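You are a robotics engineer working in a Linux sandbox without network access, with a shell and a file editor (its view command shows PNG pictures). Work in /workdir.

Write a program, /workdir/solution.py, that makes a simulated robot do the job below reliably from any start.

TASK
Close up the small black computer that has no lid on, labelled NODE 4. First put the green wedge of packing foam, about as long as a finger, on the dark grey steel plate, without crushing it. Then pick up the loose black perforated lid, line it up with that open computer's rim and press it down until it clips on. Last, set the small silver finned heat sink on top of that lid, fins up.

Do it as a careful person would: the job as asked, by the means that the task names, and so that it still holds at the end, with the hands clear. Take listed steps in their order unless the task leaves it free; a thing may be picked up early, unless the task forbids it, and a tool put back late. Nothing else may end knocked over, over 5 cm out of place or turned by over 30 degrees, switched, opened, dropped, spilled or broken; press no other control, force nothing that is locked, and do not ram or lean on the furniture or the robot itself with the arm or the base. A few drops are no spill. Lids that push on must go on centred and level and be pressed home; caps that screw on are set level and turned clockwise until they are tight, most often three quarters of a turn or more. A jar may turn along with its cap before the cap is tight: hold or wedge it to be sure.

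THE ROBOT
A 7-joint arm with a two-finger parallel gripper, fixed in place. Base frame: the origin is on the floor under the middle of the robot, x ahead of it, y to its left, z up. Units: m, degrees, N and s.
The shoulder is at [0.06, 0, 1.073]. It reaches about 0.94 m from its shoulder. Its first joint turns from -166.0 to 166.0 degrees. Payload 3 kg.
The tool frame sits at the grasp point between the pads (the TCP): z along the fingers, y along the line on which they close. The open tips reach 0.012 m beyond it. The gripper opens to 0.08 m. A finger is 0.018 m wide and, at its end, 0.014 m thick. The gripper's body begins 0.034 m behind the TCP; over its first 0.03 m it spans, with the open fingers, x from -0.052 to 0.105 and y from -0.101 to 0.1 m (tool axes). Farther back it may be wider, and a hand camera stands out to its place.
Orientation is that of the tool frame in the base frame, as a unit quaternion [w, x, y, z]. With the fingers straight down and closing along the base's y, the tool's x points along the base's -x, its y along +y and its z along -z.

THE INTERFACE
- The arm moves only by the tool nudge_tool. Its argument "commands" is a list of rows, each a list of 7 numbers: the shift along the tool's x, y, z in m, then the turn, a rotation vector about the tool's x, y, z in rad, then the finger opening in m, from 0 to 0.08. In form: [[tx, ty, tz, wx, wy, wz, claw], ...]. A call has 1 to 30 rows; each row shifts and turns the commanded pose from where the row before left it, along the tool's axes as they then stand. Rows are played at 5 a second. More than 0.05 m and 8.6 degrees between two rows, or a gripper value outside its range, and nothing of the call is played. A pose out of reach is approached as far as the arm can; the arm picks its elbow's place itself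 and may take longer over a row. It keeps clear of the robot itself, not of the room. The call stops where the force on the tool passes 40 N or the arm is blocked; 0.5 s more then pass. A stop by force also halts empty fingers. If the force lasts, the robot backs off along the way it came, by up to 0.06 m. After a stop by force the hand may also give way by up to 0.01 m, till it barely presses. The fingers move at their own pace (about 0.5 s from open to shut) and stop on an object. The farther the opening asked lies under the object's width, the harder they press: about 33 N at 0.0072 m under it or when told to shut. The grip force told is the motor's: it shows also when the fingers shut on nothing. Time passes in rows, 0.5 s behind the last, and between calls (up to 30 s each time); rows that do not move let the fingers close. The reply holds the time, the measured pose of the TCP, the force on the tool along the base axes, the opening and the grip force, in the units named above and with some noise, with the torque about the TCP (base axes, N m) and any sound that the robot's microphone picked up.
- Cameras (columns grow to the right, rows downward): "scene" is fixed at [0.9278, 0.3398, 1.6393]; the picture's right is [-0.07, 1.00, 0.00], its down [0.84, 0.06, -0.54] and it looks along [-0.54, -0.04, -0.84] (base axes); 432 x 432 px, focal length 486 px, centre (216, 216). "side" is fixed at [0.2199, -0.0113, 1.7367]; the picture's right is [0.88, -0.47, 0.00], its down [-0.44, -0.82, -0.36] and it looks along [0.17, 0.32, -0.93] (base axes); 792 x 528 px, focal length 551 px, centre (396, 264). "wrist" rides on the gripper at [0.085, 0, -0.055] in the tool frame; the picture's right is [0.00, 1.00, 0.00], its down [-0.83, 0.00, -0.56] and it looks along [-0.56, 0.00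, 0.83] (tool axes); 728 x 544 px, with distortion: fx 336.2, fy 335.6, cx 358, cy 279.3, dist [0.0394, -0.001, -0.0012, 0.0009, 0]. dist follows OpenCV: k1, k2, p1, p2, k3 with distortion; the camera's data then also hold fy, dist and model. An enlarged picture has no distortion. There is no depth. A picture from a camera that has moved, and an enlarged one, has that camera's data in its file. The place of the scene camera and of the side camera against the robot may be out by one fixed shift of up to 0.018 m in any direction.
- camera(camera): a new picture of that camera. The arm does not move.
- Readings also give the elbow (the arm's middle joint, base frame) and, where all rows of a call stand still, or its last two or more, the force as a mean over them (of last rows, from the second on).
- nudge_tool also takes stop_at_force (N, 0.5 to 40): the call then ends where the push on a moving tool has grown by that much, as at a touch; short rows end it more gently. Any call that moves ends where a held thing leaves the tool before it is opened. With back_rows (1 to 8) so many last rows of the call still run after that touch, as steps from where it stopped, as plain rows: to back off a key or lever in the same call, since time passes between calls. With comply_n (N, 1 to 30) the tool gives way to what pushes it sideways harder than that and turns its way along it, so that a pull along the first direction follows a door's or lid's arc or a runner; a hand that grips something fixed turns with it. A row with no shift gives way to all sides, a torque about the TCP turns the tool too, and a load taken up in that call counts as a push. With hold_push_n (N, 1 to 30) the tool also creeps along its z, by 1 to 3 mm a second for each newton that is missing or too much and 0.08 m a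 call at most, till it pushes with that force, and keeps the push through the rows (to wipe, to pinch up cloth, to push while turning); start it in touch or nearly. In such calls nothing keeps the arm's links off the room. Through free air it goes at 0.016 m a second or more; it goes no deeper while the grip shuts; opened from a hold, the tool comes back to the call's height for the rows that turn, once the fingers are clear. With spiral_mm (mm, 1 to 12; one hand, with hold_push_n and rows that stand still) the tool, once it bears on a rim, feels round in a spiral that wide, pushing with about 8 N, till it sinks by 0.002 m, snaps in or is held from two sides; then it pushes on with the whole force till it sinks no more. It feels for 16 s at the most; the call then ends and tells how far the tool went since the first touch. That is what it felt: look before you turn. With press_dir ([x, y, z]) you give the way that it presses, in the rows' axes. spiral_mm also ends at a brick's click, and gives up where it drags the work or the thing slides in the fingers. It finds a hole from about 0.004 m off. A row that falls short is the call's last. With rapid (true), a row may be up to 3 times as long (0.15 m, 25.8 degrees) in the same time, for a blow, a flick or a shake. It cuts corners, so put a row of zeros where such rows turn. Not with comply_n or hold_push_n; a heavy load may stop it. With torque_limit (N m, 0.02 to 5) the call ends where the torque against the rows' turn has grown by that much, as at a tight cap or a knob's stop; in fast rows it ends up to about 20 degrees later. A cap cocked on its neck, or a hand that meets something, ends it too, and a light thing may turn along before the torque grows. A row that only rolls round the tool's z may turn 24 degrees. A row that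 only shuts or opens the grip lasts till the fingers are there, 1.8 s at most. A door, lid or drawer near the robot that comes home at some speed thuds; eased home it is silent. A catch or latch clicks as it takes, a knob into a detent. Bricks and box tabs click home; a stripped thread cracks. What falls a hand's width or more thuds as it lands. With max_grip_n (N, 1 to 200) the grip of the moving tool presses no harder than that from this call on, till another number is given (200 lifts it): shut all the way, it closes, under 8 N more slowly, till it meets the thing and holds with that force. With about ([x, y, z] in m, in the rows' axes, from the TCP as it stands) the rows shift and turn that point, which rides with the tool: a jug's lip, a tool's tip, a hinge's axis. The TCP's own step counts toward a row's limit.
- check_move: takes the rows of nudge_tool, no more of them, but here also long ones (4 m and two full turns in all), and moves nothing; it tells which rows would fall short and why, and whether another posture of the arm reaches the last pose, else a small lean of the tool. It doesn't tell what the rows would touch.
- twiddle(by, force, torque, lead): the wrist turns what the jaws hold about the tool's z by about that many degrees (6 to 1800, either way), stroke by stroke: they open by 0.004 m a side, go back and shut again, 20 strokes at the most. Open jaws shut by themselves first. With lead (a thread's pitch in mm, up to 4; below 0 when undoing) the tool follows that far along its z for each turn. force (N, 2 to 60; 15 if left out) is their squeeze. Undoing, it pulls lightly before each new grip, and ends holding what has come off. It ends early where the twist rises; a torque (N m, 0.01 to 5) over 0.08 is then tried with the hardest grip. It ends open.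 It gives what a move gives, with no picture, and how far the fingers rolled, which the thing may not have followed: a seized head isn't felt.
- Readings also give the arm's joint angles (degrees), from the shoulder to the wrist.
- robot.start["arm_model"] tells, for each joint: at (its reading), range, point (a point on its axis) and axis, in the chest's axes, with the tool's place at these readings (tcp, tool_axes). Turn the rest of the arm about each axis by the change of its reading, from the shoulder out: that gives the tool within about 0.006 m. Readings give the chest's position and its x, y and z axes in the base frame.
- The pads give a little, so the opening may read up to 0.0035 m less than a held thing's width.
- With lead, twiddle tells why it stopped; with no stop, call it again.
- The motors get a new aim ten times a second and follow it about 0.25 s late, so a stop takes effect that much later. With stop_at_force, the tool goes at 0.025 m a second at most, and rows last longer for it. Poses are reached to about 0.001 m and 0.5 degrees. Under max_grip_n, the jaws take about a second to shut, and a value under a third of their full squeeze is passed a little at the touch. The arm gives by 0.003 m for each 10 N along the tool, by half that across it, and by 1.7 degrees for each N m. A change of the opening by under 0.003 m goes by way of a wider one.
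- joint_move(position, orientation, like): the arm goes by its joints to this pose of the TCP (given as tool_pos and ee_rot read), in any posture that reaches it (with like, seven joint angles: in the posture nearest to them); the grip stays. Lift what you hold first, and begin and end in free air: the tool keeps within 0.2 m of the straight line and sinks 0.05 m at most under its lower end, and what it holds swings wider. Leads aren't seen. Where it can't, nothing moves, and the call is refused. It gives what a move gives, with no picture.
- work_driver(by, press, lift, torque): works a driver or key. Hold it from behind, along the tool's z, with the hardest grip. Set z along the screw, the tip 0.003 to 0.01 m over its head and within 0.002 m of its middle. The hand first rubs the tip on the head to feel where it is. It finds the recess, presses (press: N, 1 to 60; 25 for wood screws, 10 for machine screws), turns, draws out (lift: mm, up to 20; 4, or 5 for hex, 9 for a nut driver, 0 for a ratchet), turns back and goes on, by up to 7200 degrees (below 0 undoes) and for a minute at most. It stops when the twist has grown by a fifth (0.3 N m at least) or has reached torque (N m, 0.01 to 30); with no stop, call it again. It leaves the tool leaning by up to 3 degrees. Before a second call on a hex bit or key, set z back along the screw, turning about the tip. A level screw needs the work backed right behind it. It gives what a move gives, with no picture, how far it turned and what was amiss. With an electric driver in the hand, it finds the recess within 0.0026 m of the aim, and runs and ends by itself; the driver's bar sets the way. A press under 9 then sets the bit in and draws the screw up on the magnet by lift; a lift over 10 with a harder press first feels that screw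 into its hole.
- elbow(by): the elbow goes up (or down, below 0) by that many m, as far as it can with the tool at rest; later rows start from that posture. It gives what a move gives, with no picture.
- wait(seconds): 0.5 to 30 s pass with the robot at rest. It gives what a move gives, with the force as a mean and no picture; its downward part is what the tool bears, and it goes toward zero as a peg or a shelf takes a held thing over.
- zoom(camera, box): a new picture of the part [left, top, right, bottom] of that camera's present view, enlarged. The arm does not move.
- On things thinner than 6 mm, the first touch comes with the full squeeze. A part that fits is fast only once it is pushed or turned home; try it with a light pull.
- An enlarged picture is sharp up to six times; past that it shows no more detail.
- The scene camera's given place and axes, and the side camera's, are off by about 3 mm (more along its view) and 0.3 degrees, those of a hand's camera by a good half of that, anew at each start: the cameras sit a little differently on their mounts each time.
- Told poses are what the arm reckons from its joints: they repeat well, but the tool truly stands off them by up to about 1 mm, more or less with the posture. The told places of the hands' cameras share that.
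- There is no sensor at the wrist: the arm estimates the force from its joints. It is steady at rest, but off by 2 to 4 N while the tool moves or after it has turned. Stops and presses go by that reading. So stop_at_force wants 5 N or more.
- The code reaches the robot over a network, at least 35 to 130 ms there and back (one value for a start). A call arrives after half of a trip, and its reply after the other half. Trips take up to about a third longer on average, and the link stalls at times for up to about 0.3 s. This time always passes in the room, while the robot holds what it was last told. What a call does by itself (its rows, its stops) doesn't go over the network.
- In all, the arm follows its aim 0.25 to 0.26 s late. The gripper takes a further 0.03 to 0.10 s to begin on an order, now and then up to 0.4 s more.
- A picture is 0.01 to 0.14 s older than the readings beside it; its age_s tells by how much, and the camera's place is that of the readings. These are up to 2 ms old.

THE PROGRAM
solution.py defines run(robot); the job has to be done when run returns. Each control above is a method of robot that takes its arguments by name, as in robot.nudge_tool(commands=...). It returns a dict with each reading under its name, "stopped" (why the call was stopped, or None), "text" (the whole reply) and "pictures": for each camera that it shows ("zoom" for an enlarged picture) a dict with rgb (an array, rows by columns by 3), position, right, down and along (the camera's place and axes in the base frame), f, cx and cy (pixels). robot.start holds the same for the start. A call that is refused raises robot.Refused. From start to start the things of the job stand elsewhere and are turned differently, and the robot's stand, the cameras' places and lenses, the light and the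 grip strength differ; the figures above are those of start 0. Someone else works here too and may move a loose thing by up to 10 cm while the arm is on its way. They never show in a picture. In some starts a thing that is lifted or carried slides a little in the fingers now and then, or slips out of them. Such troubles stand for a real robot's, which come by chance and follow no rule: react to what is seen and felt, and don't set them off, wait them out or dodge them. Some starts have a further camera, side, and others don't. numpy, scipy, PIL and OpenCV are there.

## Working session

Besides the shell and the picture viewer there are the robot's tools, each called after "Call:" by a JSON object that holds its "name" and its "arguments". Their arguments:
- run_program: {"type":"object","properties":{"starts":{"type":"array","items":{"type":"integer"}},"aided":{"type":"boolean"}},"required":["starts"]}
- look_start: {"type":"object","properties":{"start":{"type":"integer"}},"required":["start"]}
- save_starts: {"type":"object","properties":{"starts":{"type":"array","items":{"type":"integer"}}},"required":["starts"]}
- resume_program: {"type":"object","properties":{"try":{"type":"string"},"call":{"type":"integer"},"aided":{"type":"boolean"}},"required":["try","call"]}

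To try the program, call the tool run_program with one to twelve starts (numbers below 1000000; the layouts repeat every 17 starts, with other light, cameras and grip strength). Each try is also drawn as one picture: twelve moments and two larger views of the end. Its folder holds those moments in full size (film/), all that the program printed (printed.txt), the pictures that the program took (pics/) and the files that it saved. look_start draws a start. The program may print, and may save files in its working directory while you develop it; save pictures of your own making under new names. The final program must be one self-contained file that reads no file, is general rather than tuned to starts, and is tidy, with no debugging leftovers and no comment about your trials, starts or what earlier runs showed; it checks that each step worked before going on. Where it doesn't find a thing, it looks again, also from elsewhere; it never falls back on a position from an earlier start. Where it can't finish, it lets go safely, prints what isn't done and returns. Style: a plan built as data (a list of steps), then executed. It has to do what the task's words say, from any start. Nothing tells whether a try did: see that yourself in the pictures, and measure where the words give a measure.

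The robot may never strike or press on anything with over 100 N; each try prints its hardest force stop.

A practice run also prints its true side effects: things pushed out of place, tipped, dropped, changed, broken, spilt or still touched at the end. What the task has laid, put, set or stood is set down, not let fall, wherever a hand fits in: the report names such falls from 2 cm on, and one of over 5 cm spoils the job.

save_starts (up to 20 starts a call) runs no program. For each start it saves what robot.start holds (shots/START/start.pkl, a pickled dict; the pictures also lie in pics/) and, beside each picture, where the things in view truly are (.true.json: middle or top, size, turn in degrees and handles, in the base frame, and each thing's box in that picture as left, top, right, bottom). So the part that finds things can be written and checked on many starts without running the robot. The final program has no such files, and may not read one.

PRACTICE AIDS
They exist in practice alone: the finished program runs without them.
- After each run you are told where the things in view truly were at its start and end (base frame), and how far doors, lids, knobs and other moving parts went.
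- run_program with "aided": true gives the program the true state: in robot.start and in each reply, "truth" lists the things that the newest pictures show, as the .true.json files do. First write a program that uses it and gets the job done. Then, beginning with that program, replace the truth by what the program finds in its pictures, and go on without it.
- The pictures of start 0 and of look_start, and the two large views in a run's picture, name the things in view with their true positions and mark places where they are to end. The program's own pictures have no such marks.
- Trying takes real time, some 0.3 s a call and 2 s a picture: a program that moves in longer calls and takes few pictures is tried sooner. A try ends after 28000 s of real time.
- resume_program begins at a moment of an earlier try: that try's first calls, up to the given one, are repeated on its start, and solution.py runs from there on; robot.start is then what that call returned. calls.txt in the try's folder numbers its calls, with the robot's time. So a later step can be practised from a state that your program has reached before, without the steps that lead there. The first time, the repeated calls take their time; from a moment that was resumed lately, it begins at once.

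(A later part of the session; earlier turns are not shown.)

```bash
cd /workdir && cat src/b_act.py | sed -n '421,$p'; cat src/z_dev.py build.sh; cat dev/rp.py dev/ed.py
```

```text
        """Its height follows from two wrist pictures taken a little apart."""
        arm, scene = self.arm, View(self.robot.start["pictures"]["scene"])
        heights = arm.shoulder[2] - np.arange(0.15, 0.45, 0.004)
        self.middle = scene.aim(np.median(heights))
        bearing, z = arm.bearing(self.middle), max(arm.pose.p[2], arm.shoulder[2] - 0.07)
        radius = np.clip(apart(self.middle, arm.shoulder), 0.45, 0.6)
        views = []
        for aside in (-9, 9):
            arm.swing(arm.hand(arm.around(bearing + aside, radius, z), bearing), lambda _: z)
            views.append(arm.look())
        if not arm.find_lens():
            raise Setback("the wrist camera does not make out the finger pads")
        z, agreement = surface_height(views, arm.around(bearing, radius + 0.03, 0), heights)
        if agreement < 0.3:
            raise Setback("the bench top cannot be made out")
        self.bench = z + arm.pose.R[2] @ arm.lens_shift

    def measure_case(self):
        for wide, guess in self.leads(CASE):
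            mat = Mat(wide, guess)
            point = at_height(guess.p, self.bench + 0.15)
            self.travel(min((self.arm.hand(point, guess.yaw + half) for half in (0, 180)), key=self.arm.strain))
            view = self.arm.look()
            score, case = search([view], CASE, [guess], 0.02, 0.012, count=500)
            if score < CASE.enough:
                continue
            self.arm.cast += green_cast(view, case)
            beyond = grid(np.array([CASE.shape.length / 2 + 0.03, 0, -CASE.shape.height / 2]), 0.012, 0.004)
            ahead, behind = ((greenness(view.colours(case.place(beyond * (end, 1, 1)))) > 0.02).sum()
                             for end in (1, -1))
            if ahead > behind:
                case = Pose(case.p, turn(180 * UP) @ case.R)
            views = []
            for height in (0.11, 0.075):
                self.arm.swing(self.arm.hand(case.p + height * UP, case.yaw), lambda _: self.bench)
                views.append(self.arm.look())
            _, case = search(views, CASE, [case], 0.004, 0.004, yaw=3)
            share, case = refine(views, CASE.shape, case, LEVEL)
            if share > 0.4:
                mat.shift(wide, guess.p, case.p)
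                self.case, self.mat = case, mat
                return
        raise Setback("the open computer is nowhere to be seen")

    # ---- the foam wedge

    def wedge_grasp(self, wedge):
        """Over the wedge's thick part, with the fingertips just clear of what it lies on."""
        hand = self.best_hand(wedge.p + 0.008 * UP, wedge.yaw + np.array([0, 180]), 0.042)
        tips = self.fingertips(hand, 0.042)
        return raised(hand, max(0.0, (self.ground(tips) + 0.003 - tips[:, 2]).max()))

    def pick_wedge(self):
        self.last_seen.setdefault(WEDGE.name, self.case)
        wedge, hand = self.close_in(WEDGE, self.measure_wedge, self.wedge_grasp)
        across = WEDGE.shape.width if wedge.tilt < 45 else WEDGE.shape.height
        self.arm.release(0.042)
        self.arm.feel_down(hand, 0.004)
        self.arm.grip(across - FOAM_SQUEEZE, FOAM_GRIP)
        self.take(WEDGE, wedge)
        self.arm.go(Pose(at_height(hand.p, self.rim + 0.048), hand.R), pace=0.012)
        self.check_wedge_held()

    def check_wedge_held(self):
        view = self.arm.look()
        score, wedge = search([view], WEDGE, [self.arm.pose.carry(self.in_hand)], 0.004, 0.002, yaw=4, tilt=6)
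        if score < WEDGE.enough:
            self.arm.release(WIDE_OPEN)
            raise Setback("the foam wedge is not in the fingers")
        self.take(WEDGE, wedge)

    def lay_wedge(self):
        arm = self.arm
        plate = self.find(PLATE, self.measure_plate)
        self.check_wedge_held()
        hand = arm.hand(at_height(plate.p, arm.pose.p[2]), arm.pose.yaw + 180)
        lowest = hand.carry(self.in_hand).place(WEDGE.shape.vertices)[:, 2].min()
        drop = min(lowest + 0.002, hand.p[2] - FINGERTIP - 0.002) - self.bench - PLATE.shape.height
        arm.go(raised(hand, 0.015 - drop))
        arm.feel_down(raised(hand, -drop), 0.003)
        self.last_seen[WEDGE.name] = arm.pose.carry(self.in_hand)
        arm.release(0.05)
        self.back_off(0.07)

    def check_wedge(self):
        self.arm.release(WIDE_OPEN)
        view = self.arm.look()
        wedge = self.measure_wedge(view, self.last_seen[WEDGE.name])
        plate = self.measure_plate(view, self.last_seen[PLATE.name])
        if not (wedge and plate):
            raise Setback("the foam wedge is not to be seen on the plate")
        corners = np.abs(plate.inverse().place(wedge.place(WEDGE.shape.vertices)))
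        if (corners[:, :2] > (PLATE.shape.length / 2, PLATE.shape.width / 2)).any():
            raise Setback("the foam wedge is not wholly on the plate")

    # ---- the lid

    def lid_grasp(self, lid):
        point = lid.p + (FINGERTIP - LID.shape.height / 2) * UP
        return self.best_hand(point, lid.yaw + np.array([0, 180]), WIDE_OPEN)

    def pick_lid(self):
        arm = self.arm
        lid, hand = self.close_in(LID, self.measure_lid, self.lid_grasp)
        if arm.feel_down(raised(hand, 0.004), 0.004) or not arm.feel_down(raised(hand, -0.006), 0.0015):
            raise Setback("the fingers do not come down beside the lid")
        arm.grip(0.0, LID_GRIP)
        if abs(arm.width - LID.shape.width) > 0.005:
            raise Setback("the fingers missed the lid")
        self.take(LID, arm.pose.carry(Pose((FINGERTIP - LID.shape.height / 2) * UP, fingers_down(0).T)))
        arm.line(raised(arm.pose, 0.027), 0.01)
        self.check_lid_held()

    def check_lid_held(self):
        """Measure how the lid sits in the fingers now."""
        view = self.arm.look()
        view.hide(self.case.place(np.minimum(CASE.shape.vertices[:4] * (0.93, 0.93, 1), (0, 1, 1))))
        share, lid = 0, None
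        for pitch in (0, 12, -12, 24, -24):
            for slide in (0, 0.009, -0.009, 0.018, -0.018):
                if share < 0.85:
                    seed = self.in_hand.carry(Pose(np.array([slide, 0, 0]), turn((0, pitch, 0))))
                    fit = refine([view], LID.shape, self.arm.pose.carry(seed), PINCHED, (24, 12, 6, 3))
                    share, lid = max((share, lid), fit, key=lambda entry: entry[0])
        if share < 0.5:
            raise Setback("the lid cannot be made out in the fingers")
        self.take(LID, lid)

    def seat(self):
        """The hand that puts the held lid squarely on the rim."""
        lid = Pose(at_height(self.case.p, self.rim + LID.shape.height / 2), self.case.R)
        return lid.carry(self.in_hand.inverse())

    def press_lid_on(self):
        arm = self.arm
        for _ in range(4):
            self.travel(raised(self.seat(), 0.025), clearance=0.025)
            self.check_lid_held()
            view = arm.look()
            self.hide_load(view)
            share, case = refine([view], CASE.shape, self.case, STANDING, (12, 6, 3))
            if share < 0.5:
                raise Setback("the open computer is not where it was")
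            self.case = case
            arm.go(raised(self.seat(), 0.007), 0.0003)
            arm.heard = ""
            arm.feel_down(raised(self.seat(), -0.005), 0.0015)
            arm.push(CLIP_FORCE)
            arm.push(2)
            if "snap" in arm.heard or "click" in arm.heard:
                arm.line(raised(arm.pose, 0.0008))
                arm.release(WIDE_OPEN)
                self.back_off(0.05)
                return
        raise Setback("the lid does not clip on")

    def check_lid(self):
        """The lid must have stayed behind, flush with the computer's walls."""
        closed = Prism.box(CASE.shape.length, CASE.shape.width, CASE.shape.height + LID.shape.height, 0.0032)
        share, pose = refine([self.arm.look()], closed, raised(self.case, LID.shape.height / 2), STANDING)
        if share < 0.6:
            raise Setback("the lid does not lie flush on the computer")
        self.case = Pose(at_height(pose.p, self.case.p[2]), pose.R)

    # ---- the heat sink

    def sink_grasp(self, sink):
        """On the flat outer fins, unless only the other way round leaves the hand room."""
        point = sink.p + (FINGERTIP + 0.0025 - SINK.shape.height / 2) * UP
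        hands = [self.best_hand(point, sink.yaw + quarter + np.array([0, 180]), 0.048) for quarter in (0, 90)]
        return min(hands, key=lambda hand: self.crowding(hand, 0.048))

    def pick_sink(self):
        arm = self.arm
        sink, hand = self.close_in(SINK, self.measure_sink, self.sink_grasp)
        arm.release(0.048)
        arm.feel_down(hand, 0.003)
        if arm.pose.p[2] > hand.p[2] + 0.005:
            raise Setback("the fingers do not come down beside the heat sink")
        arm.grip(0.0, SINK_GRIP)
        if abs(arm.width - SINK.shape.width) > 0.005:
            raise Setback("the fingers missed the heat sink")
        self.take(SINK, sink)
        arm.line(raised(arm.pose, 0.02), 0.01)

    def set_sink_down(self):
        arm = self.arm
        point = at_height(self.case.p, self.rim + LID_DEPTH + SINK.shape.height / 2)
        hands = [Pose(point, turn(quarter * UP) @ self.case.R).carry(self.in_hand.inverse())
                 for quarter in (0, 90, 180, 270)]
        hand = min(hands, key=lambda pose: pose.R[:, 0] @ self.case.R[:, 0])
        self.travel(Pose(at_height(self.porch(), hand.p[2] + 0.01), hand.R), clearance=0.022)
        self.travel(raised(hand, 0.015), clearance=0.022)
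        if not arm.feel_down(raised(hand, -0.008)):
            raise Setback("the lid is not under the heat sink")
        self.last_seen[SINK.name] = arm.pose.carry(self.in_hand)
        arm.release(0.048)
        self.back_off(0.06)

    def check_sink(self):
        sink = self.measure_sink(self.arm.look(), self.case)
        if not (sink and sink.p[2] > self.rim and self.over_case(sink.place(SINK.shape.vertices)).all()):
            raise Setback("the heat sink does not stand on the lid with its fins up")

    # ---- ending

    def withdraw(self):
        self.travel(Pose(at_height(self.porch(), self.bench + 0.22), self.arm.pose.R))

    def recover(self):
        """Leave the hand empty and clear of everything."""
        self.arm.release(WIDE_OPEN)
        self.back_off(0.05)


# ---------------------------------------------------------------------------------- the plan

Step = namedtuple("Step", "what actions tries")

PLAN = [
    Step("measure the bench", [Job.measure_bench], 3),
    Step("find the open computer", [Job.measure_case], 2),
    Step("put the foam wedge on the steel plate", [Job.pick_wedge, Job.lay_wedge, Job.check_wedge], 5),
    Step("clip the lid onto the open computer", [Job.pick_lid, Job.press_lid_on, Job.check_lid], 5),
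    Step("set the heat sink on the lid, fins up", [Job.pick_sink, Job.set_sink_down, Job.check_sink], 5),
    Step("take the hand away", [Job.withdraw], 2),
]


def carry_out(job, step):
    """Run a step's actions, from the first again after a setback; True once they all went through."""
    for _ in range(step.tries):
        try:
            for action in step.actions:
                action(job)
            return True
        except (Setback, job.robot.Refused) as setback:
            print(f"Setback while trying to {step.what}: {setback}")
            job.recover()
    return False


def run(robot):
    job = Job(robot)
    for number, step in enumerate(PLAN):
        if not carry_out(job, step):
            print("Not done: " + "; ".join(left.what for left in PLAN[number:]) + ".")
            return
    print("Done: the wedge is on the plate, the lid is clipped on and the heat sink stands on it.")


# ======================= DEV HARNESS (not part of the final program) =======================
import json as _json, time as _time, traceback as _tb, functools as _ft
np.set_printoptions(precision=4, suppress=True, linewidth=220)
_LOG = open("log.txt", "w"); _PICS = []; _S = {}; _J = {}
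def _log(*x): print(*x, file=_LOG, flush=True)
def _fmt(x):
    if isinstance(x, Pose): return "Pose(%s yaw %.1f tilt %.1f)" % (x.p, x.yaw, x.tilt)
    if isinstance(x, Thing): return x.name
    if isinstance(x, (tuple, list)): return "[" + ", ".join(_fmt(y) for y in x[:4]) + "]"
    if isinstance(x, (float, np.floating)): return "%.4f" % x
    if isinstance(x, (View, Job, Arm, Prism)) or callable(x): return "."
    return str(x)
_N = {'W': 'foam wedge', 'L': 'black computer lid', 'C': 'studded computer', 'H': 'heat sink', 'P': 'steel plate'}
def _truth(r):
    ch = []
    for k in 'WCLHP':
        c = [t for t in r.get('truth') or [] if t['name'] == _N[k]]
        if k == 'L' and c: c = [t for t in c if not (abs(t['centre'][2] - 0.831) < 0.002 and 0.15 < np.linalg.norm(np.array(t['centre'][:2]) - _S['C'][:2]) < 0.22)]
        if k == 'C' and c: c = [t for t in c if np.linalg.norm(np.array(t['centre'][:2]) - _S.get('C', _S['W'])[:2]) < 0.13]
        if not c: continue
        t = c[0]; v = np.array([*t['centre'], t['yaw'], t['tilt']])
        if k not in _S or np.abs(v - _S[k]).max() > 1e-4: ch.append(f"{k}={v.tolist()}")
        _S[k] = v
    return ch
class _Robot:
    def __init__(s, r): s.r = r; s.start = dict(r.start); s.Refused = r.Refused; s.n = 0; _log('start', *_truth(r.start))
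    def __getattr__(s, name):
        def f(**k):
            r = getattr(s.r, name)(**k); s.n += 1
            if name in ('camera', 'zoom'):
                ch = _truth(r); a = _J['job'].arm
                _log('  #%d' % s.n, name, k, *ch)
                _PICS.append(dict(n=s.n, tag=[f.name for f in _tb.extract_stack() if f.name in Job.__dict__], p=a.pose.p.tolist(), R=a.pose.R.tolist(), w=a.width, lens=a.lens_shift.tolist(), cast=float(a.cast), hold=a.holding and a.holding.name, S={k: v.tolist() for k, v in _S.items()}))
                _json.dump(_PICS, open('pics.json', 'w'))
            else:
                o = {a: b for a, b in k.items() if a != 'commands'}
                _log('  #%d' % s.n, r['clock'], name[:5], len(k.get('commands', [])), o or '', r['tool_pos'], 'F', r['wrist_force'], 'w', r['width'], r['gripper_force'], 'q', [round(x) for x in r['joint angles']], (r['stopped'] or '')[-45:], r.get('heard') or '', 'OOR' if 'out of reach' in r['text'] else '', *_truth(r))
                _J['clock'] = r['clock']
            return r
        return f
def _wrap(fn, name):
    @_ft.wraps(fn)
    def g(*a, **k):
        t = _time.process_time(); _J['d'] = _J.get('d', 0) + (name in ('spot', 'spot_sink'))
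        try: r = fn(*a, **k)
        finally: _J['d'] -= name in ('spot', 'spot_sink')
        if not _J['d']: _log(name, *[x.name for x in a if isinstance(x, Thing)], '->', _fmt(r), 't%.1f' % (_time.process_time() - t))
        return r
    return g
for _n in ('search', 'spot', 'refine', 'spot_sink', 'surface_height'): globals()[_n] = _wrap(globals()[_n], _n)
_init = Job.__init__
def _i(s, r): _init(s, r); _J['job'] = s
Job.__init__ = _i
def _act(fn):
    def g(job):
        _log('==', fn.__name__)
        try: fn(job)
        except Exception as e: _log('!!', repr(e)); raise
    return g
PLAN = [s._replace(actions=[_act(a) for a in s.actions]) for s in PLAN]
_run = run
def run(robot):
    r = _Robot(robot); _J['robot'] = r
    if 'dev_setup' in globals(): dev_setup(r)
    _run(r)
    j = _J['job']; a = j.arm
    import pickle; pickle.dump(dict(bench=j.bench, case=j.case and tuple(j.case), mat=j.mat and j.mat.outline, middle=j.middle), open('job.pkl', 'wb'))
    print('clock', _J['clock'], 'calls', r.n, 'bench %.4f' % j.bench, 'lens', a.lens_shift * 1000)
    b = a.bearing(a.pose.p)
    a.line(Pose(a.around(b, 0.45, 1.1), turn((b + 120) * UP) @ turn((0, -30, 0)) @ np.diag([-1., 1, -1])), 0.04); robot.camera(camera='wrist')
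#!/bin/bash
# ./build.sh [final | extra dev files...]
cd /workdir
if [ "$1" = final ]; then cat src/a_see.py src/b_act.py > solution.py; else cat src/a_see.py src/b_act.py src/z_dev.py "$@" > solution.py; fi
python3 -m py_compile solution.py && (python3 -m pyflakes solution.py 2>/dev/null; wc -l solution.py)
import sys,time,pickle,json,glob,os,types; sys.path[:0]=['/workdir/dev']
exec(compile(open('/workdir/src/a_see.py').read()+open('/workdir/src/b_act.py').read(),'sol','exec'))
from util import load
from PIL import Image
np.set_printoptions(precision=2,suppress=True,linewidth=200)
def replay(d,want=lambda p:True):
    d=glob.glob('/workdir/runs/'+d)[0]; P=json.load(open(d+'/pics.json'))
    F=[f for f in sorted(glob.glob(d+'/pics/*.png')) if not os.path.basename(f).startswith('000')]
    for p,f in zip(P,F):
        p['file']=f; p['tool']=tool=Pose(np.array(p['p']),np.array(p['R'])); p['S']={k:np.array(x) for k,x in p['S'].items()}; p['cam']=f.split('_')[-1][:-4]; p['run']=os.path.basename(d)
        if not want(p): continue
        v=View(load(f),tool.R@p['lens'] if p['cam']=='wrist' else 0).balance(p.get('cast',0) if p['cam']=='wrist' else 0)
        if p['cam']=='wrist':
            for s in (1,-1): v.hide(tool.place([[x*hx,s*(p['w']/2+y),z] for x in (1,-1) for hx,ys,z in ((0.0105,(-0.001,0.015),0.0135),(0.012,(-0.001,0.03),-0.036)) for y in ys]))
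        yield p,v
def job_of(d):
    J=pickle.load(open(glob.glob('/workdir/runs/'+d)[0]+'/job.pkl','rb')); j=Job.__new__(Job); j.bench=J['bench']; j.case=Pose(*J['case']); j.middle=J['middle']
    j.mat=Mat.__new__(Mat); j.mat.outline=J['mat']; j.arm=Arm.__new__(Arm); j.arm.shoulder=np.array([.06,0,1.073]); j.arm.holding=None; j.last_seen={}; return j
def draw(v,p,items,c=None,size=(480,360),gamma=0.8):
    im=(255*(load(p['file'])['rgb']/255.)**gamma).astype(np.uint8)
    for th,q in items:
        if q is None: continue
        V=q.place(th.shape.vertices); n=len(V)//2
        for W,col in ((V[n:],(0,128,255)),(V[:n],(255,0,0))): cv2.polylines(im,[np.round(v.pixels(W)*8).astype(np.int32)],True,col,1,cv2.LINE_AA,3)
    if c is None: im=cv2.resize(im,size,interpolation=cv2.INTER_AREA)
    else: im=cv2.getRectSubPix(im,size,tuple(v.pixels(c)))
    cv2.putText(im,'%s #%d'%(p['run'],p['n']),(3,12),0,0.45,(0,255,255)); return im
def sheet(tiles,n,f='a'):
    tiles=tiles+[tiles[0]*0]*(-len(tiles)%n); Image.fromarray(np.vstack([np.hstack(tiles[i:i+n]) for i in range(0,len(tiles),n)])).save('/workdir/pics/%s.png'%f)
class F:
    def __init__(s,f): s.f='/workdir/src/'+f; s.s=open(s.f).read()
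    def r(s,a,b):
        assert s.s.count(a)==1,(s.s.count(a),a); s.s=s.s.replace(a,b); return s
    def between(s,a,b,new):
        assert s.s.count(a)==1,(s.s.count(a),a); i=s.s.index(a); j=s.s.index(b,i+1); s.s=s.s[:i]+new+s.s[j:]; return s
    def save(s): open(s.f,'w').write(s.s)
```

```bash
cd /workdir && ls runs | tail -30; ls runs/012_start0; sed -n 1,70p runs/012_start0/log.txt | grep -v -e '^search foam' -e "camera {'camera': 'wrist'}$" | sed -e 's/ q \[[^]]*\]//' | cut -c1-200
```

```text
002_start0
003_start0
004_start0
005_start1
005_start2
005_start3
005_start4
005_start5
005_start7
005_start8
005_start9
006_start10
006_start11
006_start12
006_start13
006_start14
006_start15
006_start16
006_start17
006_start18
006_start5
006_start6
006_start8
007_start0
011_start0
012_start0
calls.txt
film
film.png
job.pkl
log.txt
pics
pics.json
printed.txt
solution.py
start W=[0.696, 0.34, 0.835, -91.0, 13.0] C=[0.71, 0.333, 0.817, 87.0, 0.0] L=[0.43, 0.3, 0.782, -90.0, 0.0] H=[0.399, 0.565, 0.785, -3.0, 0.0] P=[0.358, 0.086, 0.782, 50.0, 0.0]
== measure_bench
  #1 3.4 nudge 14  [0.429, 0.2579, 1.0106] F [0.5, 1.3, 1.8] w 0.08 0.0   
  #3 5.3 nudge 6  [0.3304, 0.3594, 1.0105] F [2.3, -0.8, 2.0] w 0.08 0.0   
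surface_height -> [0.7764, 0.8985] t0.7
== measure_case
  #6 camera {'camera': 'scene'}
spot open computer -> [[0.8485, Pose([0.7099 0.328  0.8138] yaw 87.0 tilt 0.0)], [0.6260, Pose([0.7131 0.3287 0.8138] yaw 88.1 tilt 0.0)], [0.2932, Pose([0.7467 0.4997 0.8138] yaw 1.7 tilt 0.0)], [0.0
  #7 10.2 nudge 15  [0.7101, 0.3291, 0.9276] F [0.1, 0.3, 3.9] w 0.08 0.1   
search open computer -> [0.6609, Pose([0.7101 0.3315 0.8156] yaw -92.1 tilt 0.0)] t0.1
  #9 11.5 nudge 2  [0.7096, 0.3313, 0.9255] F [0.2, 0.0, 3.5] w 0.08 0.1   
  #11 12.7 nudge 3  [0.7103, 0.332, 0.8904] F [1.2, -1.0, 3.7] w 0.08 0.1   
search open computer -> [0.6504, Pose([0.7101 0.3314 0.8153] yaw 87.9 tilt 0.0)] t0.2
refine -> [0.7304, Pose([0.7105 0.3315 0.8152] yaw 87.4 tilt 0.0)] t0.0
== pick_wedge
  #13 14.0 nudge 2  [0.7109, 0.3319, 0.9122] F [1.6, -0.2, 2.9] w 0.08 0.2   
  #15 16.4 nudge 6  [0.6896, 0.3454, 0.8654] F [2.5, -0.3, 5.0] w 0.08 0.2   
  #17 18.2 nudge 2  [0.6943, 0.3314, 0.875] F [2.5, -1.7, 6.6] w 0.08 0.1   
  #19 19.8 nudge 2  [0.6944, 0.3328, 0.875] F [2.4, -1.5, 6.0] w 0.08 0.1   
  #20 20.8 nudge 2  [0.6941, 0.331, 0.8761] F [2.5, -1.6, 5.4] w 0.08 0.1   
  #21 21.8 nudge 2  [0.6942, 0.3322, 0.8749] F [1.7, -0.6, 5.7] w 0.08 0.1   
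  #22 22.7 nudge 1  [0.6942, 0.3321, 0.875] F [1.6, -0.6, 5.6] w 0.0421 0.0   
  #23 25.1 nudge 9 {'stop_at_force': 6} [0.6953, 0.3311, 0.8439] F [1.8, 1.7, -1.7] w 0.0421 0.1   
  #24 27.6 nudge 1 {'max_grip_n': 3} [0.6951, 0.331, 0.8438] F [2.0, 1.7, -2.6] w 0.0203 1.6    W=[0.697, 0.34, 0.835, -92.0, 12.0]
  #25 28.4 nudge 4  [0.6952, 0.3312, 0.8441] F [2.6, 0.6, -0.8] w 0.0215 6.7 l; the commanded pose is now the measured one   W=[0.697, 0.34, 0.837, -91.0, 10.0]
!! Setback('the foam wedge slipped out of the fingers')
  #26 29.5 nudge 1  [0.6951, 0.3311, 0.8437] F [2.0, 1.5, -1.2] w 0.08 0.0    W=[0.697, 0.34, 0.835, -92.0, 12.0]
  #27 30.9 nudge 4  [0.6948, 0.331, 0.8935] F [0.6, 0.5, -1.6] w 0.08 0.0   
== pick_wedge
  #28 31.9 nudge 2  [0.6947, 0.3316, 0.9121] F [-0.1, 0.6, -3.2] w 0.08 0.1   
  #30 34.5 nudge 6  [0.6717, 0.3803, 0.8574] F [0.6, 1.0, -1.7] w 0.08 0.0   
  #32 36.8 nudge 5  [0.6917, 0.3476, 0.8746] F [2.5, 1.8, -0.7] w 0.08 0.0   
  #34 38.6 nudge 3  [0.6941, 0.3324, 0.8752] F [1.3, 2.2, -0.2] w 0.08 0.0   
```

View /workdir/start0/pics/000_scene.png

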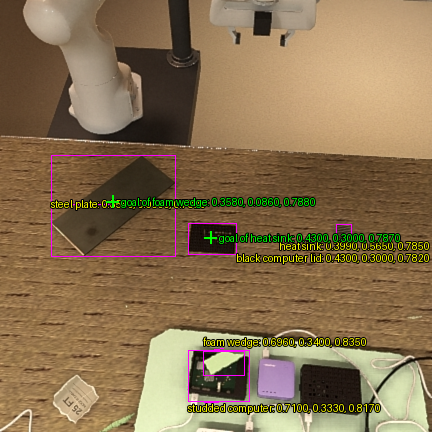

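View /workdir/runs/012_start0/film.png

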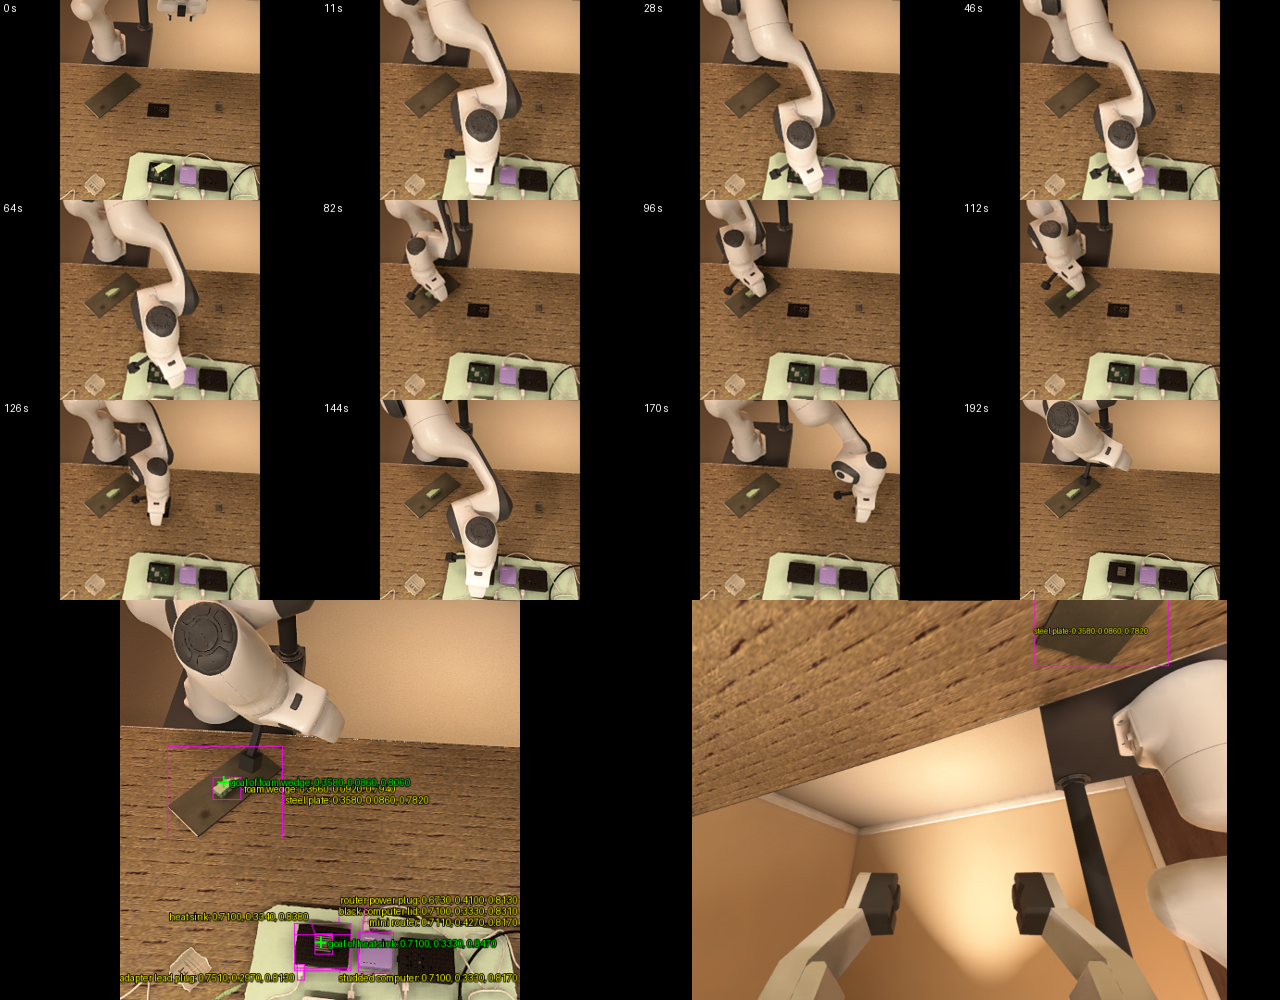

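```bash
cd /workdir && grep -v -e '^search foam' -e "camera {'camera': 'wrist'}$" runs/012_start0/log.txt | sed -e 's/ q \[[^]]*\]//' | cut -c1-190 | sed -n '34,170p'; cat runs/012_start0/printed.txt
```

```text
  #36 40.4 nudge 2  [0.6951, 0.3326, 0.875] F [0.4, 2.1, -0.2] w 0.08 0.1   
  #37 43.4 nudge 1  [0.6951, 0.3325, 0.8751] F [0.7, 1.0, 0.3] w 0.0413 0.0   
  #38 45.7 nudge 9 {'stop_at_force': 6} [0.6941, 0.332, 0.844] F [-0.3, 0.5, -0.9] w 0.0413 0.0   
  #39 47.7 nudge 1 {'max_grip_n': 3} [0.6942, 0.3321, 0.844] F [-0.3, 0.2, -0.8] w 0.023 1.6    W=[0.696, 0.34, 0.835, -92.0, 13.0]
  #40 49.1 nudge 4  [0.6947, 0.3316, 0.875] F [-0.3, 0.0, -2.2] w 0.0211 1.1    W=[0.697, 0.339, 0.866, -92.0, 13.0]
== lay_wedge
  #42 camera {'camera': 'scene'}
spot steel plate -> [[0.9856, Pose([0.3589 0.0825 0.7813] yaw 140.4 tilt 0.0)], [0.9852, Pose([0.3585 0.0824 0.7813] yaw 140.4 tilt 0.0)], [0.4623, Pose([0.8341 0.0286 0.7813] yaw -51.2 tilt
  #43 53.7 nudge 16  [0.3584, 0.0831, 0.8893] F [1.1, 1.5, -1.5] w 0.0211 2.1    W=[0.359, 0.09, 0.878, -73.0, 13.0]
  #44 camera {'camera': 'wrist'} W=[0.359, 0.09, 0.879, -73.0, 13.0]
search steel plate -> [0.7000, Pose([0.3619 0.0811 0.7813] yaw 140.9 tilt 0.0)] t0.1
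  #45 camera {'camera': 'wrist'} W=[0.359, 0.091, 0.878, -73.0, 13.0]
  #46 55.7 nudge 5  [0.3625, 0.0819, 0.82] F [0.4, 0.4, 0.2] w 0.0211 1.6    W=[0.363, 0.09, 0.81, -73.0, 13.0]
  #47 57.9 nudge 6 {'stop_at_force': 6} [0.3615, 0.0807, 0.8057] F [-0.6, 0.3, 0.5] w 0.0207 0.5 l; the commanded pose is now the measured one   W=[0.362, 0.089, 0.794, -73.0, 0.0]
!! Setback('the foam wedge slipped out of the fingers')
  #48 59.1 nudge 1  [0.3615, 0.0807, 0.8057] F [-0.8, 0.0, 0.0] w 0.08 0.0   
  #49 60.5 nudge 4  [0.3612, 0.0807, 0.8559] F [-0.2, 0.8, -0.9] w 0.08 0.1   
== pick_wedge
  #50 64.3 nudge 16  [0.6947, 0.332, 0.912] F [-0.7, -0.2, -2.5] w 0.08 0.0   
  #52 67.8 nudge 14  [0.6947, 0.3318, 0.9121] F [-1.3, 1.2, -5.3] w 0.08 0.1   
  #54 camera {'camera': 'scene'}
spot foam wedge -> [[1.0000, Pose([0.358  0.0713 0.7878] yaw 139.1 tilt 0.0)], [0.8405, Pose([0.3499 0.0844 0.7878] yaw -47.3 tilt 0.0)], [0.5398, Pose([0.8066 0.1623 0.7878] yaw 149.8 tilt 
  #55 72.8 nudge 17  [0.3593, 0.0703, 0.8895] F [0.4, -1.4, -0.8] w 0.08 0.0   
  #57 74.5 nudge 3  [0.3603, 0.0798, 0.8339] F [1.0, -0.2, -1.3] w 0.08 0.1   
  #59 76.1 nudge 2  [0.3613, 0.0812, 0.8339] F [1.2, 0.0, -1.8] w 0.08 0.0   
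  #60 79.0 nudge 1  [0.3613, 0.0812, 0.8339] F [0.9, 0.2, -1.9] w 0.041 0.1   
  #61 81.7 nudge 10 {'stop_at_force': 6} [0.3611, 0.0813, 0.7992] F [-1.6, -0.4, 0.1] w 0.0421 0.1   
  #62 84.6 nudge 1 {'max_grip_n': 3} [0.3611, 0.0811, 0.7993] F [-1.6, 0.1, 0.2] w 0.0199 8.7    W=[0.362, 0.088, 0.794, -73.0, 0.0]
  #63 85.4 nudge 8  [0.3605, 0.0804, 0.8007] F [-1.4, -1.6, 1.5] w 0.0234 0.1 l; the commanded pose is now the measured one   W=[0.362, 0.088, 0.794, -74.0, 0.0]
!! Setback('the foam wedge slipped out of the fingers')
  #64 86.6 nudge 1  [0.3607, 0.0811, 0.7991] F [-1.1, 0.8, 0.3] w 0.0796 0.1    W=[0.362, 0.088, 0.794, -73.0, 0.0]
  #65 88.1 nudge 4  [0.3607, 0.0811, 0.8493] F [-2.2, -1.0, -0.1] w 0.0796 0.0   
== pick_wedge
  #66 89.2 nudge 3  [0.3607, 0.08, 0.8884] F [-1.9, -0.4, -0.2] w 0.0796 0.0   
  #68 91.1 nudge 3  [0.3625, 0.0804, 0.8354] F [-1.9, -1.4, 1.0] w 0.0796 0.0   
  #70 92.6 nudge 2  [0.3616, 0.0805, 0.8358] F [-1.4, -1.1, 1.3] w 0.0796 0.1   
  #71 95.6 nudge 1  [0.3616, 0.0805, 0.8357] F [-1.3, -1.2, 1.6] w 0.0425 0.1   
  #72 98.1 nudge 10 {'stop_at_force': 6} [0.361, 0.0809, 0.8006] F [0.2, 0.9, -0.4] w 0.0425 0.1   
  #73 101.1 nudge 1 {'max_grip_n': 3} [0.3609, 0.0809, 0.8006] F [0.2, 1.0, -0.4] w 0.0207 1.2 l; the commanded pose is now the measured one   W=[0.362, 0.088, 0.794, -73.0, 1.0]
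  #74 103.3 nudge 8  [0.361, 0.0804, 0.8747] F [0.5, 0.8, -2.6] w 0.0207 1.0    W=[0.362, 0.089, 0.868, -73.0, 1.0]
== lay_wedge
  #76 104.5 nudge 2  [0.3623, 0.081, 0.8887] F [-1.6, -0.1, -1.8] w 0.0207 1.3    W=[0.363, 0.089, 0.882, -72.0, 0.0]
  #77 camera {'camera': 'wrist'} W=[0.362, 0.089, 0.882, -72.0, 0.0]
search steel plate -> [0.7000, Pose([0.3629 0.0807 0.7813] yaw 140.7 tilt 0.0)] t0.1
  #78 camera {'camera': 'wrist'} W=[0.363, 0.089, 0.882, -72.0, 0.0]
  #79 106.5 nudge 5  [0.3635, 0.0811, 0.821] F [1.3, 1.2, 0.4] w 0.0207 1.4    W=[0.364, 0.089, 0.814, -72.0, 0.0]
  #80 108.5 nudge 7 {'stop_at_force': 6} [0.3631, 0.0805, 0.8052] F [-0.9, -0.2, -1.1] w 0.0207 1.3    W=[0.364, 0.088, 0.799, -72.0, 0.0]
  #81 109.5 nudge 1  [0.3631, 0.0805, 0.8052] F [-0.9, -0.1, -1.1] w 0.0495 0.1    W=[0.366, 0.092, 0.794, -71.0, 0.0]
  #82 111.4 nudge 5  [0.363, 0.08, 0.8749] F [-0.9, -1.0, -1.7] w 0.0495 0.1   
== check_wedge
  #83 112.4 nudge 1  [0.363, 0.0801, 0.8748] F [-1.1, -0.7, -1.6] w 0.0796 0.0   
search steel plate -> [0.7966, Pose([0.3597 0.0837 0.7813] yaw 140.8 tilt 0.0)] t0.1
== pick_lid
  #85 camera {'camera': 'scene'}
spot lid -> [[0.9577, Pose([0.4294 0.2969 0.78  ] yaw -89.6 tilt 0.0)], [0.4231, Pose([0.4291 0.0497 0.78  ] yaw 141.5 tilt 0.0)], [0.3241, Pose([-0.0374  0.1874  0.78  ] yaw 7.8 tilt 0.0)],
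  #86 115.2 nudge 4  [0.3622, 0.0811, 0.9782] F [-0.6, -2.1, -1.9] w 0.0796 0.1   
  #87 117.0 joint 0 {'position': [0.4662716361115562, 0.1069739299368332, 0.9787620386571978], 'orientation': [0.0, 0.9426206715042221, -0.33386564611072134, 0.0], 'like': [14.74338569506962
  #88 119.4 nudge 9  [0.4296, 0.2969, 0.8895] F [-1.0, 0.2, -3.3] w 0.0796 0.1   
spot lid -> [[0.9462, Pose([0.4298 0.2987 0.7793] yaw -90.1 tilt 0.0)]] t0.1
search lid -> [0.9478, Pose([0.4298 0.2987 0.7797] yaw -89.8 tilt 0.3)] t0.2
refine -> [1.0000, Pose([0.43   0.2983 0.782 ] yaw -90.1 tilt 0.6)] t0.0
  #90 121.2 nudge 4  [0.4299, 0.2984, 0.8141] F [-1.6, -0.5, -1.9] w 0.0796 0.1   
spot lid -> [[0.9423, Pose([0.4299 0.2994 0.7788] yaw -89.7 tilt 0.0)], [0.3464, Pose([0.2953 0.2497 0.7844] yaw -28.7 tilt 0.0)]] t0.1
search lid -> [0.9476, Pose([0.4297 0.2993 0.7791] yaw -90.3 tilt 0.5)] t0.1
refine -> [1.0000, Pose([0.43   0.299  0.7807] yaw -90.0 tilt 0.1)] t0.0
  #92 122.6 nudge 2  [0.4307, 0.2996, 0.8141] F [-1.4, -0.9, -2.5] w 0.0796 0.0   
  #93 124.4 nudge 6 {'stop_at_force': 6} [0.4301, 0.2991, 0.7958] F [-1.3, 0.9, 0.5] w 0.0796 0.0   
  #94 126.0 nudge 8 {'stop_at_force': 6} [0.4307, 0.2987, 0.791] F [-0.6, 0.0, 0.5] w 0.0796 0.0  the row's line, as far along as the tool got  
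  #95 127.5 nudge 1 {'max_grip_n': 40} [0.43, 0.2986, 0.7911] F [-0.8, -1.1, 0.3] w 0.0659 33.0   
  #96 128.8 nudge 4  [0.4305, 0.2987, 0.8184] F [0.8, -2.4, -1.5] w 0.0659 33.0    L=[0.43, 0.3, 0.809, -90.0, 0.0]
refine -> [0.9351, Pose([0.4301 0.299  0.8077] yaw 90.0 tilt 0.0)] t0.0
== press_lid_on
  #98 131.8 nudge 11  [0.7107, 0.3305, 0.8628] F [2.1, 0.6, -0.2] w 0.0659 33.0    L=[0.71, 0.332, 0.855, -93.0, 0.0]
  #99 camera {'camera': 'wrist'} L=[0.711, 0.332, 0.855, -93.0, 0.0]
refine -> [0.8730, Pose([0.7107 0.3311 0.8531] yaw 87.1 tilt 0.2)] t0.0
refine -> [0.8788, Pose([0.7101 0.3316 0.8151] yaw 87.3 tilt 0.0)] t0.0
  #101 133.0 nudge 2  [0.7106, 0.331, 0.8456] F [0.6, -1.8, -0.1] w 0.0659 32.7    L=[0.711, 0.333, 0.838, -93.0, 0.0]
  #102 134.0 nudge 2  [0.7097, 0.3312, 0.8456] F [0.6, -1.7, 0.0] w 0.0659 32.8    L=[0.709, 0.333, 0.838, -93.0, 0.0]
  #103 135.0 nudge 2  [0.7098, 0.33, 0.8458] F [0.9, -0.9, -0.4] w 0.0659 33.0    L=[0.71, 0.332, 0.838, -93.0, 0.0]
  #104 136.9 nudge 10 {'stop_at_force': 6} [0.7097, 0.3305, 0.8402] F [0.1, -0.2, 1.5] w 0.0659 33.0  the row's line, as far along as the tool got   C=[0.71, 0.332, 0.817, 87.0, 0.0] L=[0.71
  #105 138.7 nudge 6 {'hold_push_n': 24} [0.7111, 0.3311, 0.8386] F [-5.5, -4.0, 24.4] w 0.0659 33.2  snap  C=[0.711, 0.333, 0.816, 88.0, 0.0] L=[0.711, 0.333, 0.83, -93.0, 0.0]
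  #106 140.5 nudge 6 {'hold_push_n': 2} [0.7098, 0.331, 0.8388] F [0.1, -0.7, 1.5] w 0.0659 33.0    C=[0.71, 0.333, 0.817, 87.0, 0.0] L=[0.71, 0.333, 0.831, -93.0, 0.0]
  #107 141.5 nudge 2  [0.7097, 0.331, 0.8393] F [0.5, -0.3, -0.1] w 0.0659 32.7   
  #108 142.4 nudge 1  [0.7101, 0.3301, 0.8397] F [0.2, -1.0, 0.5] w 0.08 0.0    C=[0.71, 0.333, 0.817, 88.0, 0.0]
  #109 143.8 nudge 4  [0.7096, 0.3304, 0.8897] F [1.1, 0.1, -2.1] w 0.08 0.1   
== check_lid
refine -> [0.8426, Pose([0.7098 0.3315 0.8167] yaw 87.5 tilt 0.0)] t0.0
== pick_sink
  #111 camera {'camera': 'scene'}
  #112 zoom {'camera': 'scene', 'box': [287, 174, 400, 287]}
spot_sink -> [0.7494, Pose([0.3978 0.5626 0.7843] yaw 88.0 tilt 0.0)] t0.4
  #113 148.4 nudge 15  [0.3984, 0.5637, 0.889] F [1.4, -1.2, -0.4] w 0.08 0.1   
spot_sink -> [0.7776, Pose([0.3995 0.5636 0.7843] yaw 87.0 tilt 0.0)] t0.4
  #115 150.2 nudge 4  [0.3994, 0.5638, 0.8197] F [0.0, 0.3, 0.1] w 0.08 0.1   
spot_sink -> [0.7413, Pose([0.3995 0.5638 0.7843] yaw 88.0 tilt 0.0)] t0.4
  #117 151.7 nudge 2  [0.4003, 0.5644, 0.8201] F [0.9, 0.3, 0.4] w 0.08 0.1   
  #118 152.7 nudge 2  [0.3992, 0.5629, 0.8199] F [0.7, 0.8, 0.6] w 0.08 0.1   
  #119 153.7 nudge 1  [0.3992, 0.5629, 0.8199] F [0.6, 0.8, 0.4] w 0.048 0.0   
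  #120 156.2 nudge 10 {'stop_at_force': 6} [0.3992, 0.564, 0.7931] F [0.4, -0.5, -0.6] w 0.048 0.1   
  #121 157.7 nudge 1 {'max_grip_n': 20} [0.3992, 0.564, 0.7931] F [0.2, -0.5, -0.4] w 0.0273 19.5    H=[0.399, 0.565, 0.786, -2.0, 0.0]
  #122 159.0 nudge 4  [0.399, 0.5642, 0.8123] F [-0.3, 0.0, -1.3] w 0.0273 20.3    H=[0.398, 0.565, 0.805, -2.0, 0.0]
== set_sink_down
  #123 160.9 nudge 11  [0.4898, 0.4497, 0.8358] F [1.8, -2.1, -0.9] w 0.0 6.8 l; the commanded pose is now the measured one   H=[0.414, 0.55, 0.785, -2.0, 0.0]
!! Setback('the heat sink slipped out of the fingers')
  #124 162.1 nudge 1  [0.4865, 0.4523, 0.8345] F [-0.8, -0.7, -0.2] w 0.08 0.1   
  #125 163.5 nudge 4  [0.4865, 0.4525, 0.8844] F [-2.2, 0.0, -0.5] w 0.08 0.1   
== pick_sink
  #126 165.3 nudge 6  [0.3992, 0.5644, 0.8891] F [-0.2, 0.4, -0.1] w 0.08 0.2   
spot_sink -> [0.8457, Pose([0.4148 0.5492 0.7843] yaw 88.0 tilt 0.0)] t0.5
  #128 167.3 nudge 4  [0.4148, 0.5491, 0.8196] F [-1.3, -0.5, 0.0] w 0.08 0.0   
spot_sink -> [0.7473, Pose([0.4148 0.5486 0.7843] yaw 88.0 tilt 0.0)] t0.3
  #130 168.7 nudge 2  [0.4148, 0.5492, 0.8195] F [-1.0, -0.8, -1.2] w 0.08 0.0   
  #131 170.3 nudge 1  [0.4149, 0.5492, 0.8195] F [-1.0, -0.7, -1.1] w 0.0503 0.0   
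  #132 172.9 nudge 10 {'stop_at_force': 6} [0.4147, 0.5487, 0.7937] F [-0.1, -0.9, -1.3] w 0.0476 0.1   
  #133 174.7 nudge 1 {'max_grip_n': 20} [0.4147, 0.5487, 0.7937] F [0.3, -0.8, -1.2] w 0.0273 19.5    H=[0.414, 0.55, 0.786, -2.0, 0.0]
  #134 176.1 nudge 4  [0.4151, 0.548, 0.8135] F [-0.6, -1.1, -0.8] w 0.0273 19.2    H=[0.415, 0.549, 0.806, -2.0, 0.0]
== set_sink_down
  #135 178.7 nudge 10  [0.5409, 0.3395, 0.8561] F [-2.1, 1.3, 0.2] w 0.0273 19.3    H=[0.541, 0.341, 0.848, -2.0, 0.0]
  #136 180.7 nudge 7  [0.7098, 0.3321, 0.86] F [0.8, 0.3, 0.7] w 0.0273 19.1    H=[0.709, 0.333, 0.852, -2.0, 0.0]
  #137 183.3 nudge 12 {'stop_at_force': 6} [0.71, 0.3326, 0.8461] F [-1.0, -0.2, 0.4] w 0.0273 19.5  the row's line, as far along as the tool got   H=[0.71, 0.334, 0.838, -2.0, 0.0]
  #138 184.3 nudge 1  [0.71, 0.3323, 0.8457] F [-1.5, 0.3, 1.1] w 0.0484 0.1   
  #139 185.9 nudge 5  [0.7095, 0.3318, 0.9064] F [-1.1, 0.7, -0.7] w 0.0484 0.0   
== check_sink
spot_sink -> [0.3737, Pose([0.6028 0.3391 0.7843] yaw 90.0 tilt 0.0)] t0.4
spot_sink -> [0.4675, Pose([0.7332 0.3079 0.8089] yaw 87.0 tilt 0.0)] t0.4
spot_sink -> [0.8279, Pose([0.7099 0.335  0.8346] yaw 88.0 tilt 0.0)] t0.4
== withdraw
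  #141 189.3 nudge 8  [0.5396, 0.3405, 0.9978] F [-0.1, 0.7, -1.9] w 0.0484 0.1   
  #142 192.3 nudge 12  [0.4268, 0.2601, 1.1004] F [-0.4, -1.3, -0.2] w 0.0484 0.0   
Setback while trying to put the foam wedge on the steel plate: the foam wedge slipped out of the fingers
Setback while trying to put the foam wedge on the steel plate: the foam wedge slipped out of the fingers
Setback while trying to put the foam wedge on the steel plate: the foam wedge slipped out of the fingers
Setback while trying to set the heat sink on the lid, fins up: the heat sink slipped out of the fingers
Done: the wedge is on the plate, the lid is clipped on and the heat sink stands on it.
clock 189.3 calls 141 bench 0.7788 lens [ 1.0579 -0.3018 -2.3662]
```

```bash
cd /workdir && cat > solution.py <<'E'
import numpy as np
def run(robot):
    def W(r):
        t=[t for t in r.get('truth') or [] if t['name']=='foam wedge']
        return t and (t[0]['centre'],t[0]['yaw'],t[0]['tilt'])
    def n(tag,rows,**k):
        r=robot.nudge_tool(commands=rows,**k)
        print(tag,r['clock'],'z',r['tool_pos'][2],'w',r['width'],r['gripper_force'],(r['stopped'] or '')[:40],W(r)); return r
    Z=lambda o,dz=0:[0,0,dz,0,0,0,o]
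    for name,o,mg,pre in (('free',0.020,200,[]),('step',0.020,200,[0.034,0.028,0.024]),('mg8',0.020,8,[]),('mg5',0.020,5,[0.028]),('mg5b',0.019,5,[])):
        print('---',name)
        n('grip',[Z(p) for p in pre]+[Z(o)],max_grip_n=mg)
        n('still',[Z(o)])
        n('lift',[Z(o,-0.01)]*3+[Z(o)])
        n('down',[Z(o,0.005)]*6+[Z(o)])
        n('open',[Z(0.042)]*2,max_grip_n=200)
E
```

```text
(no output)
```

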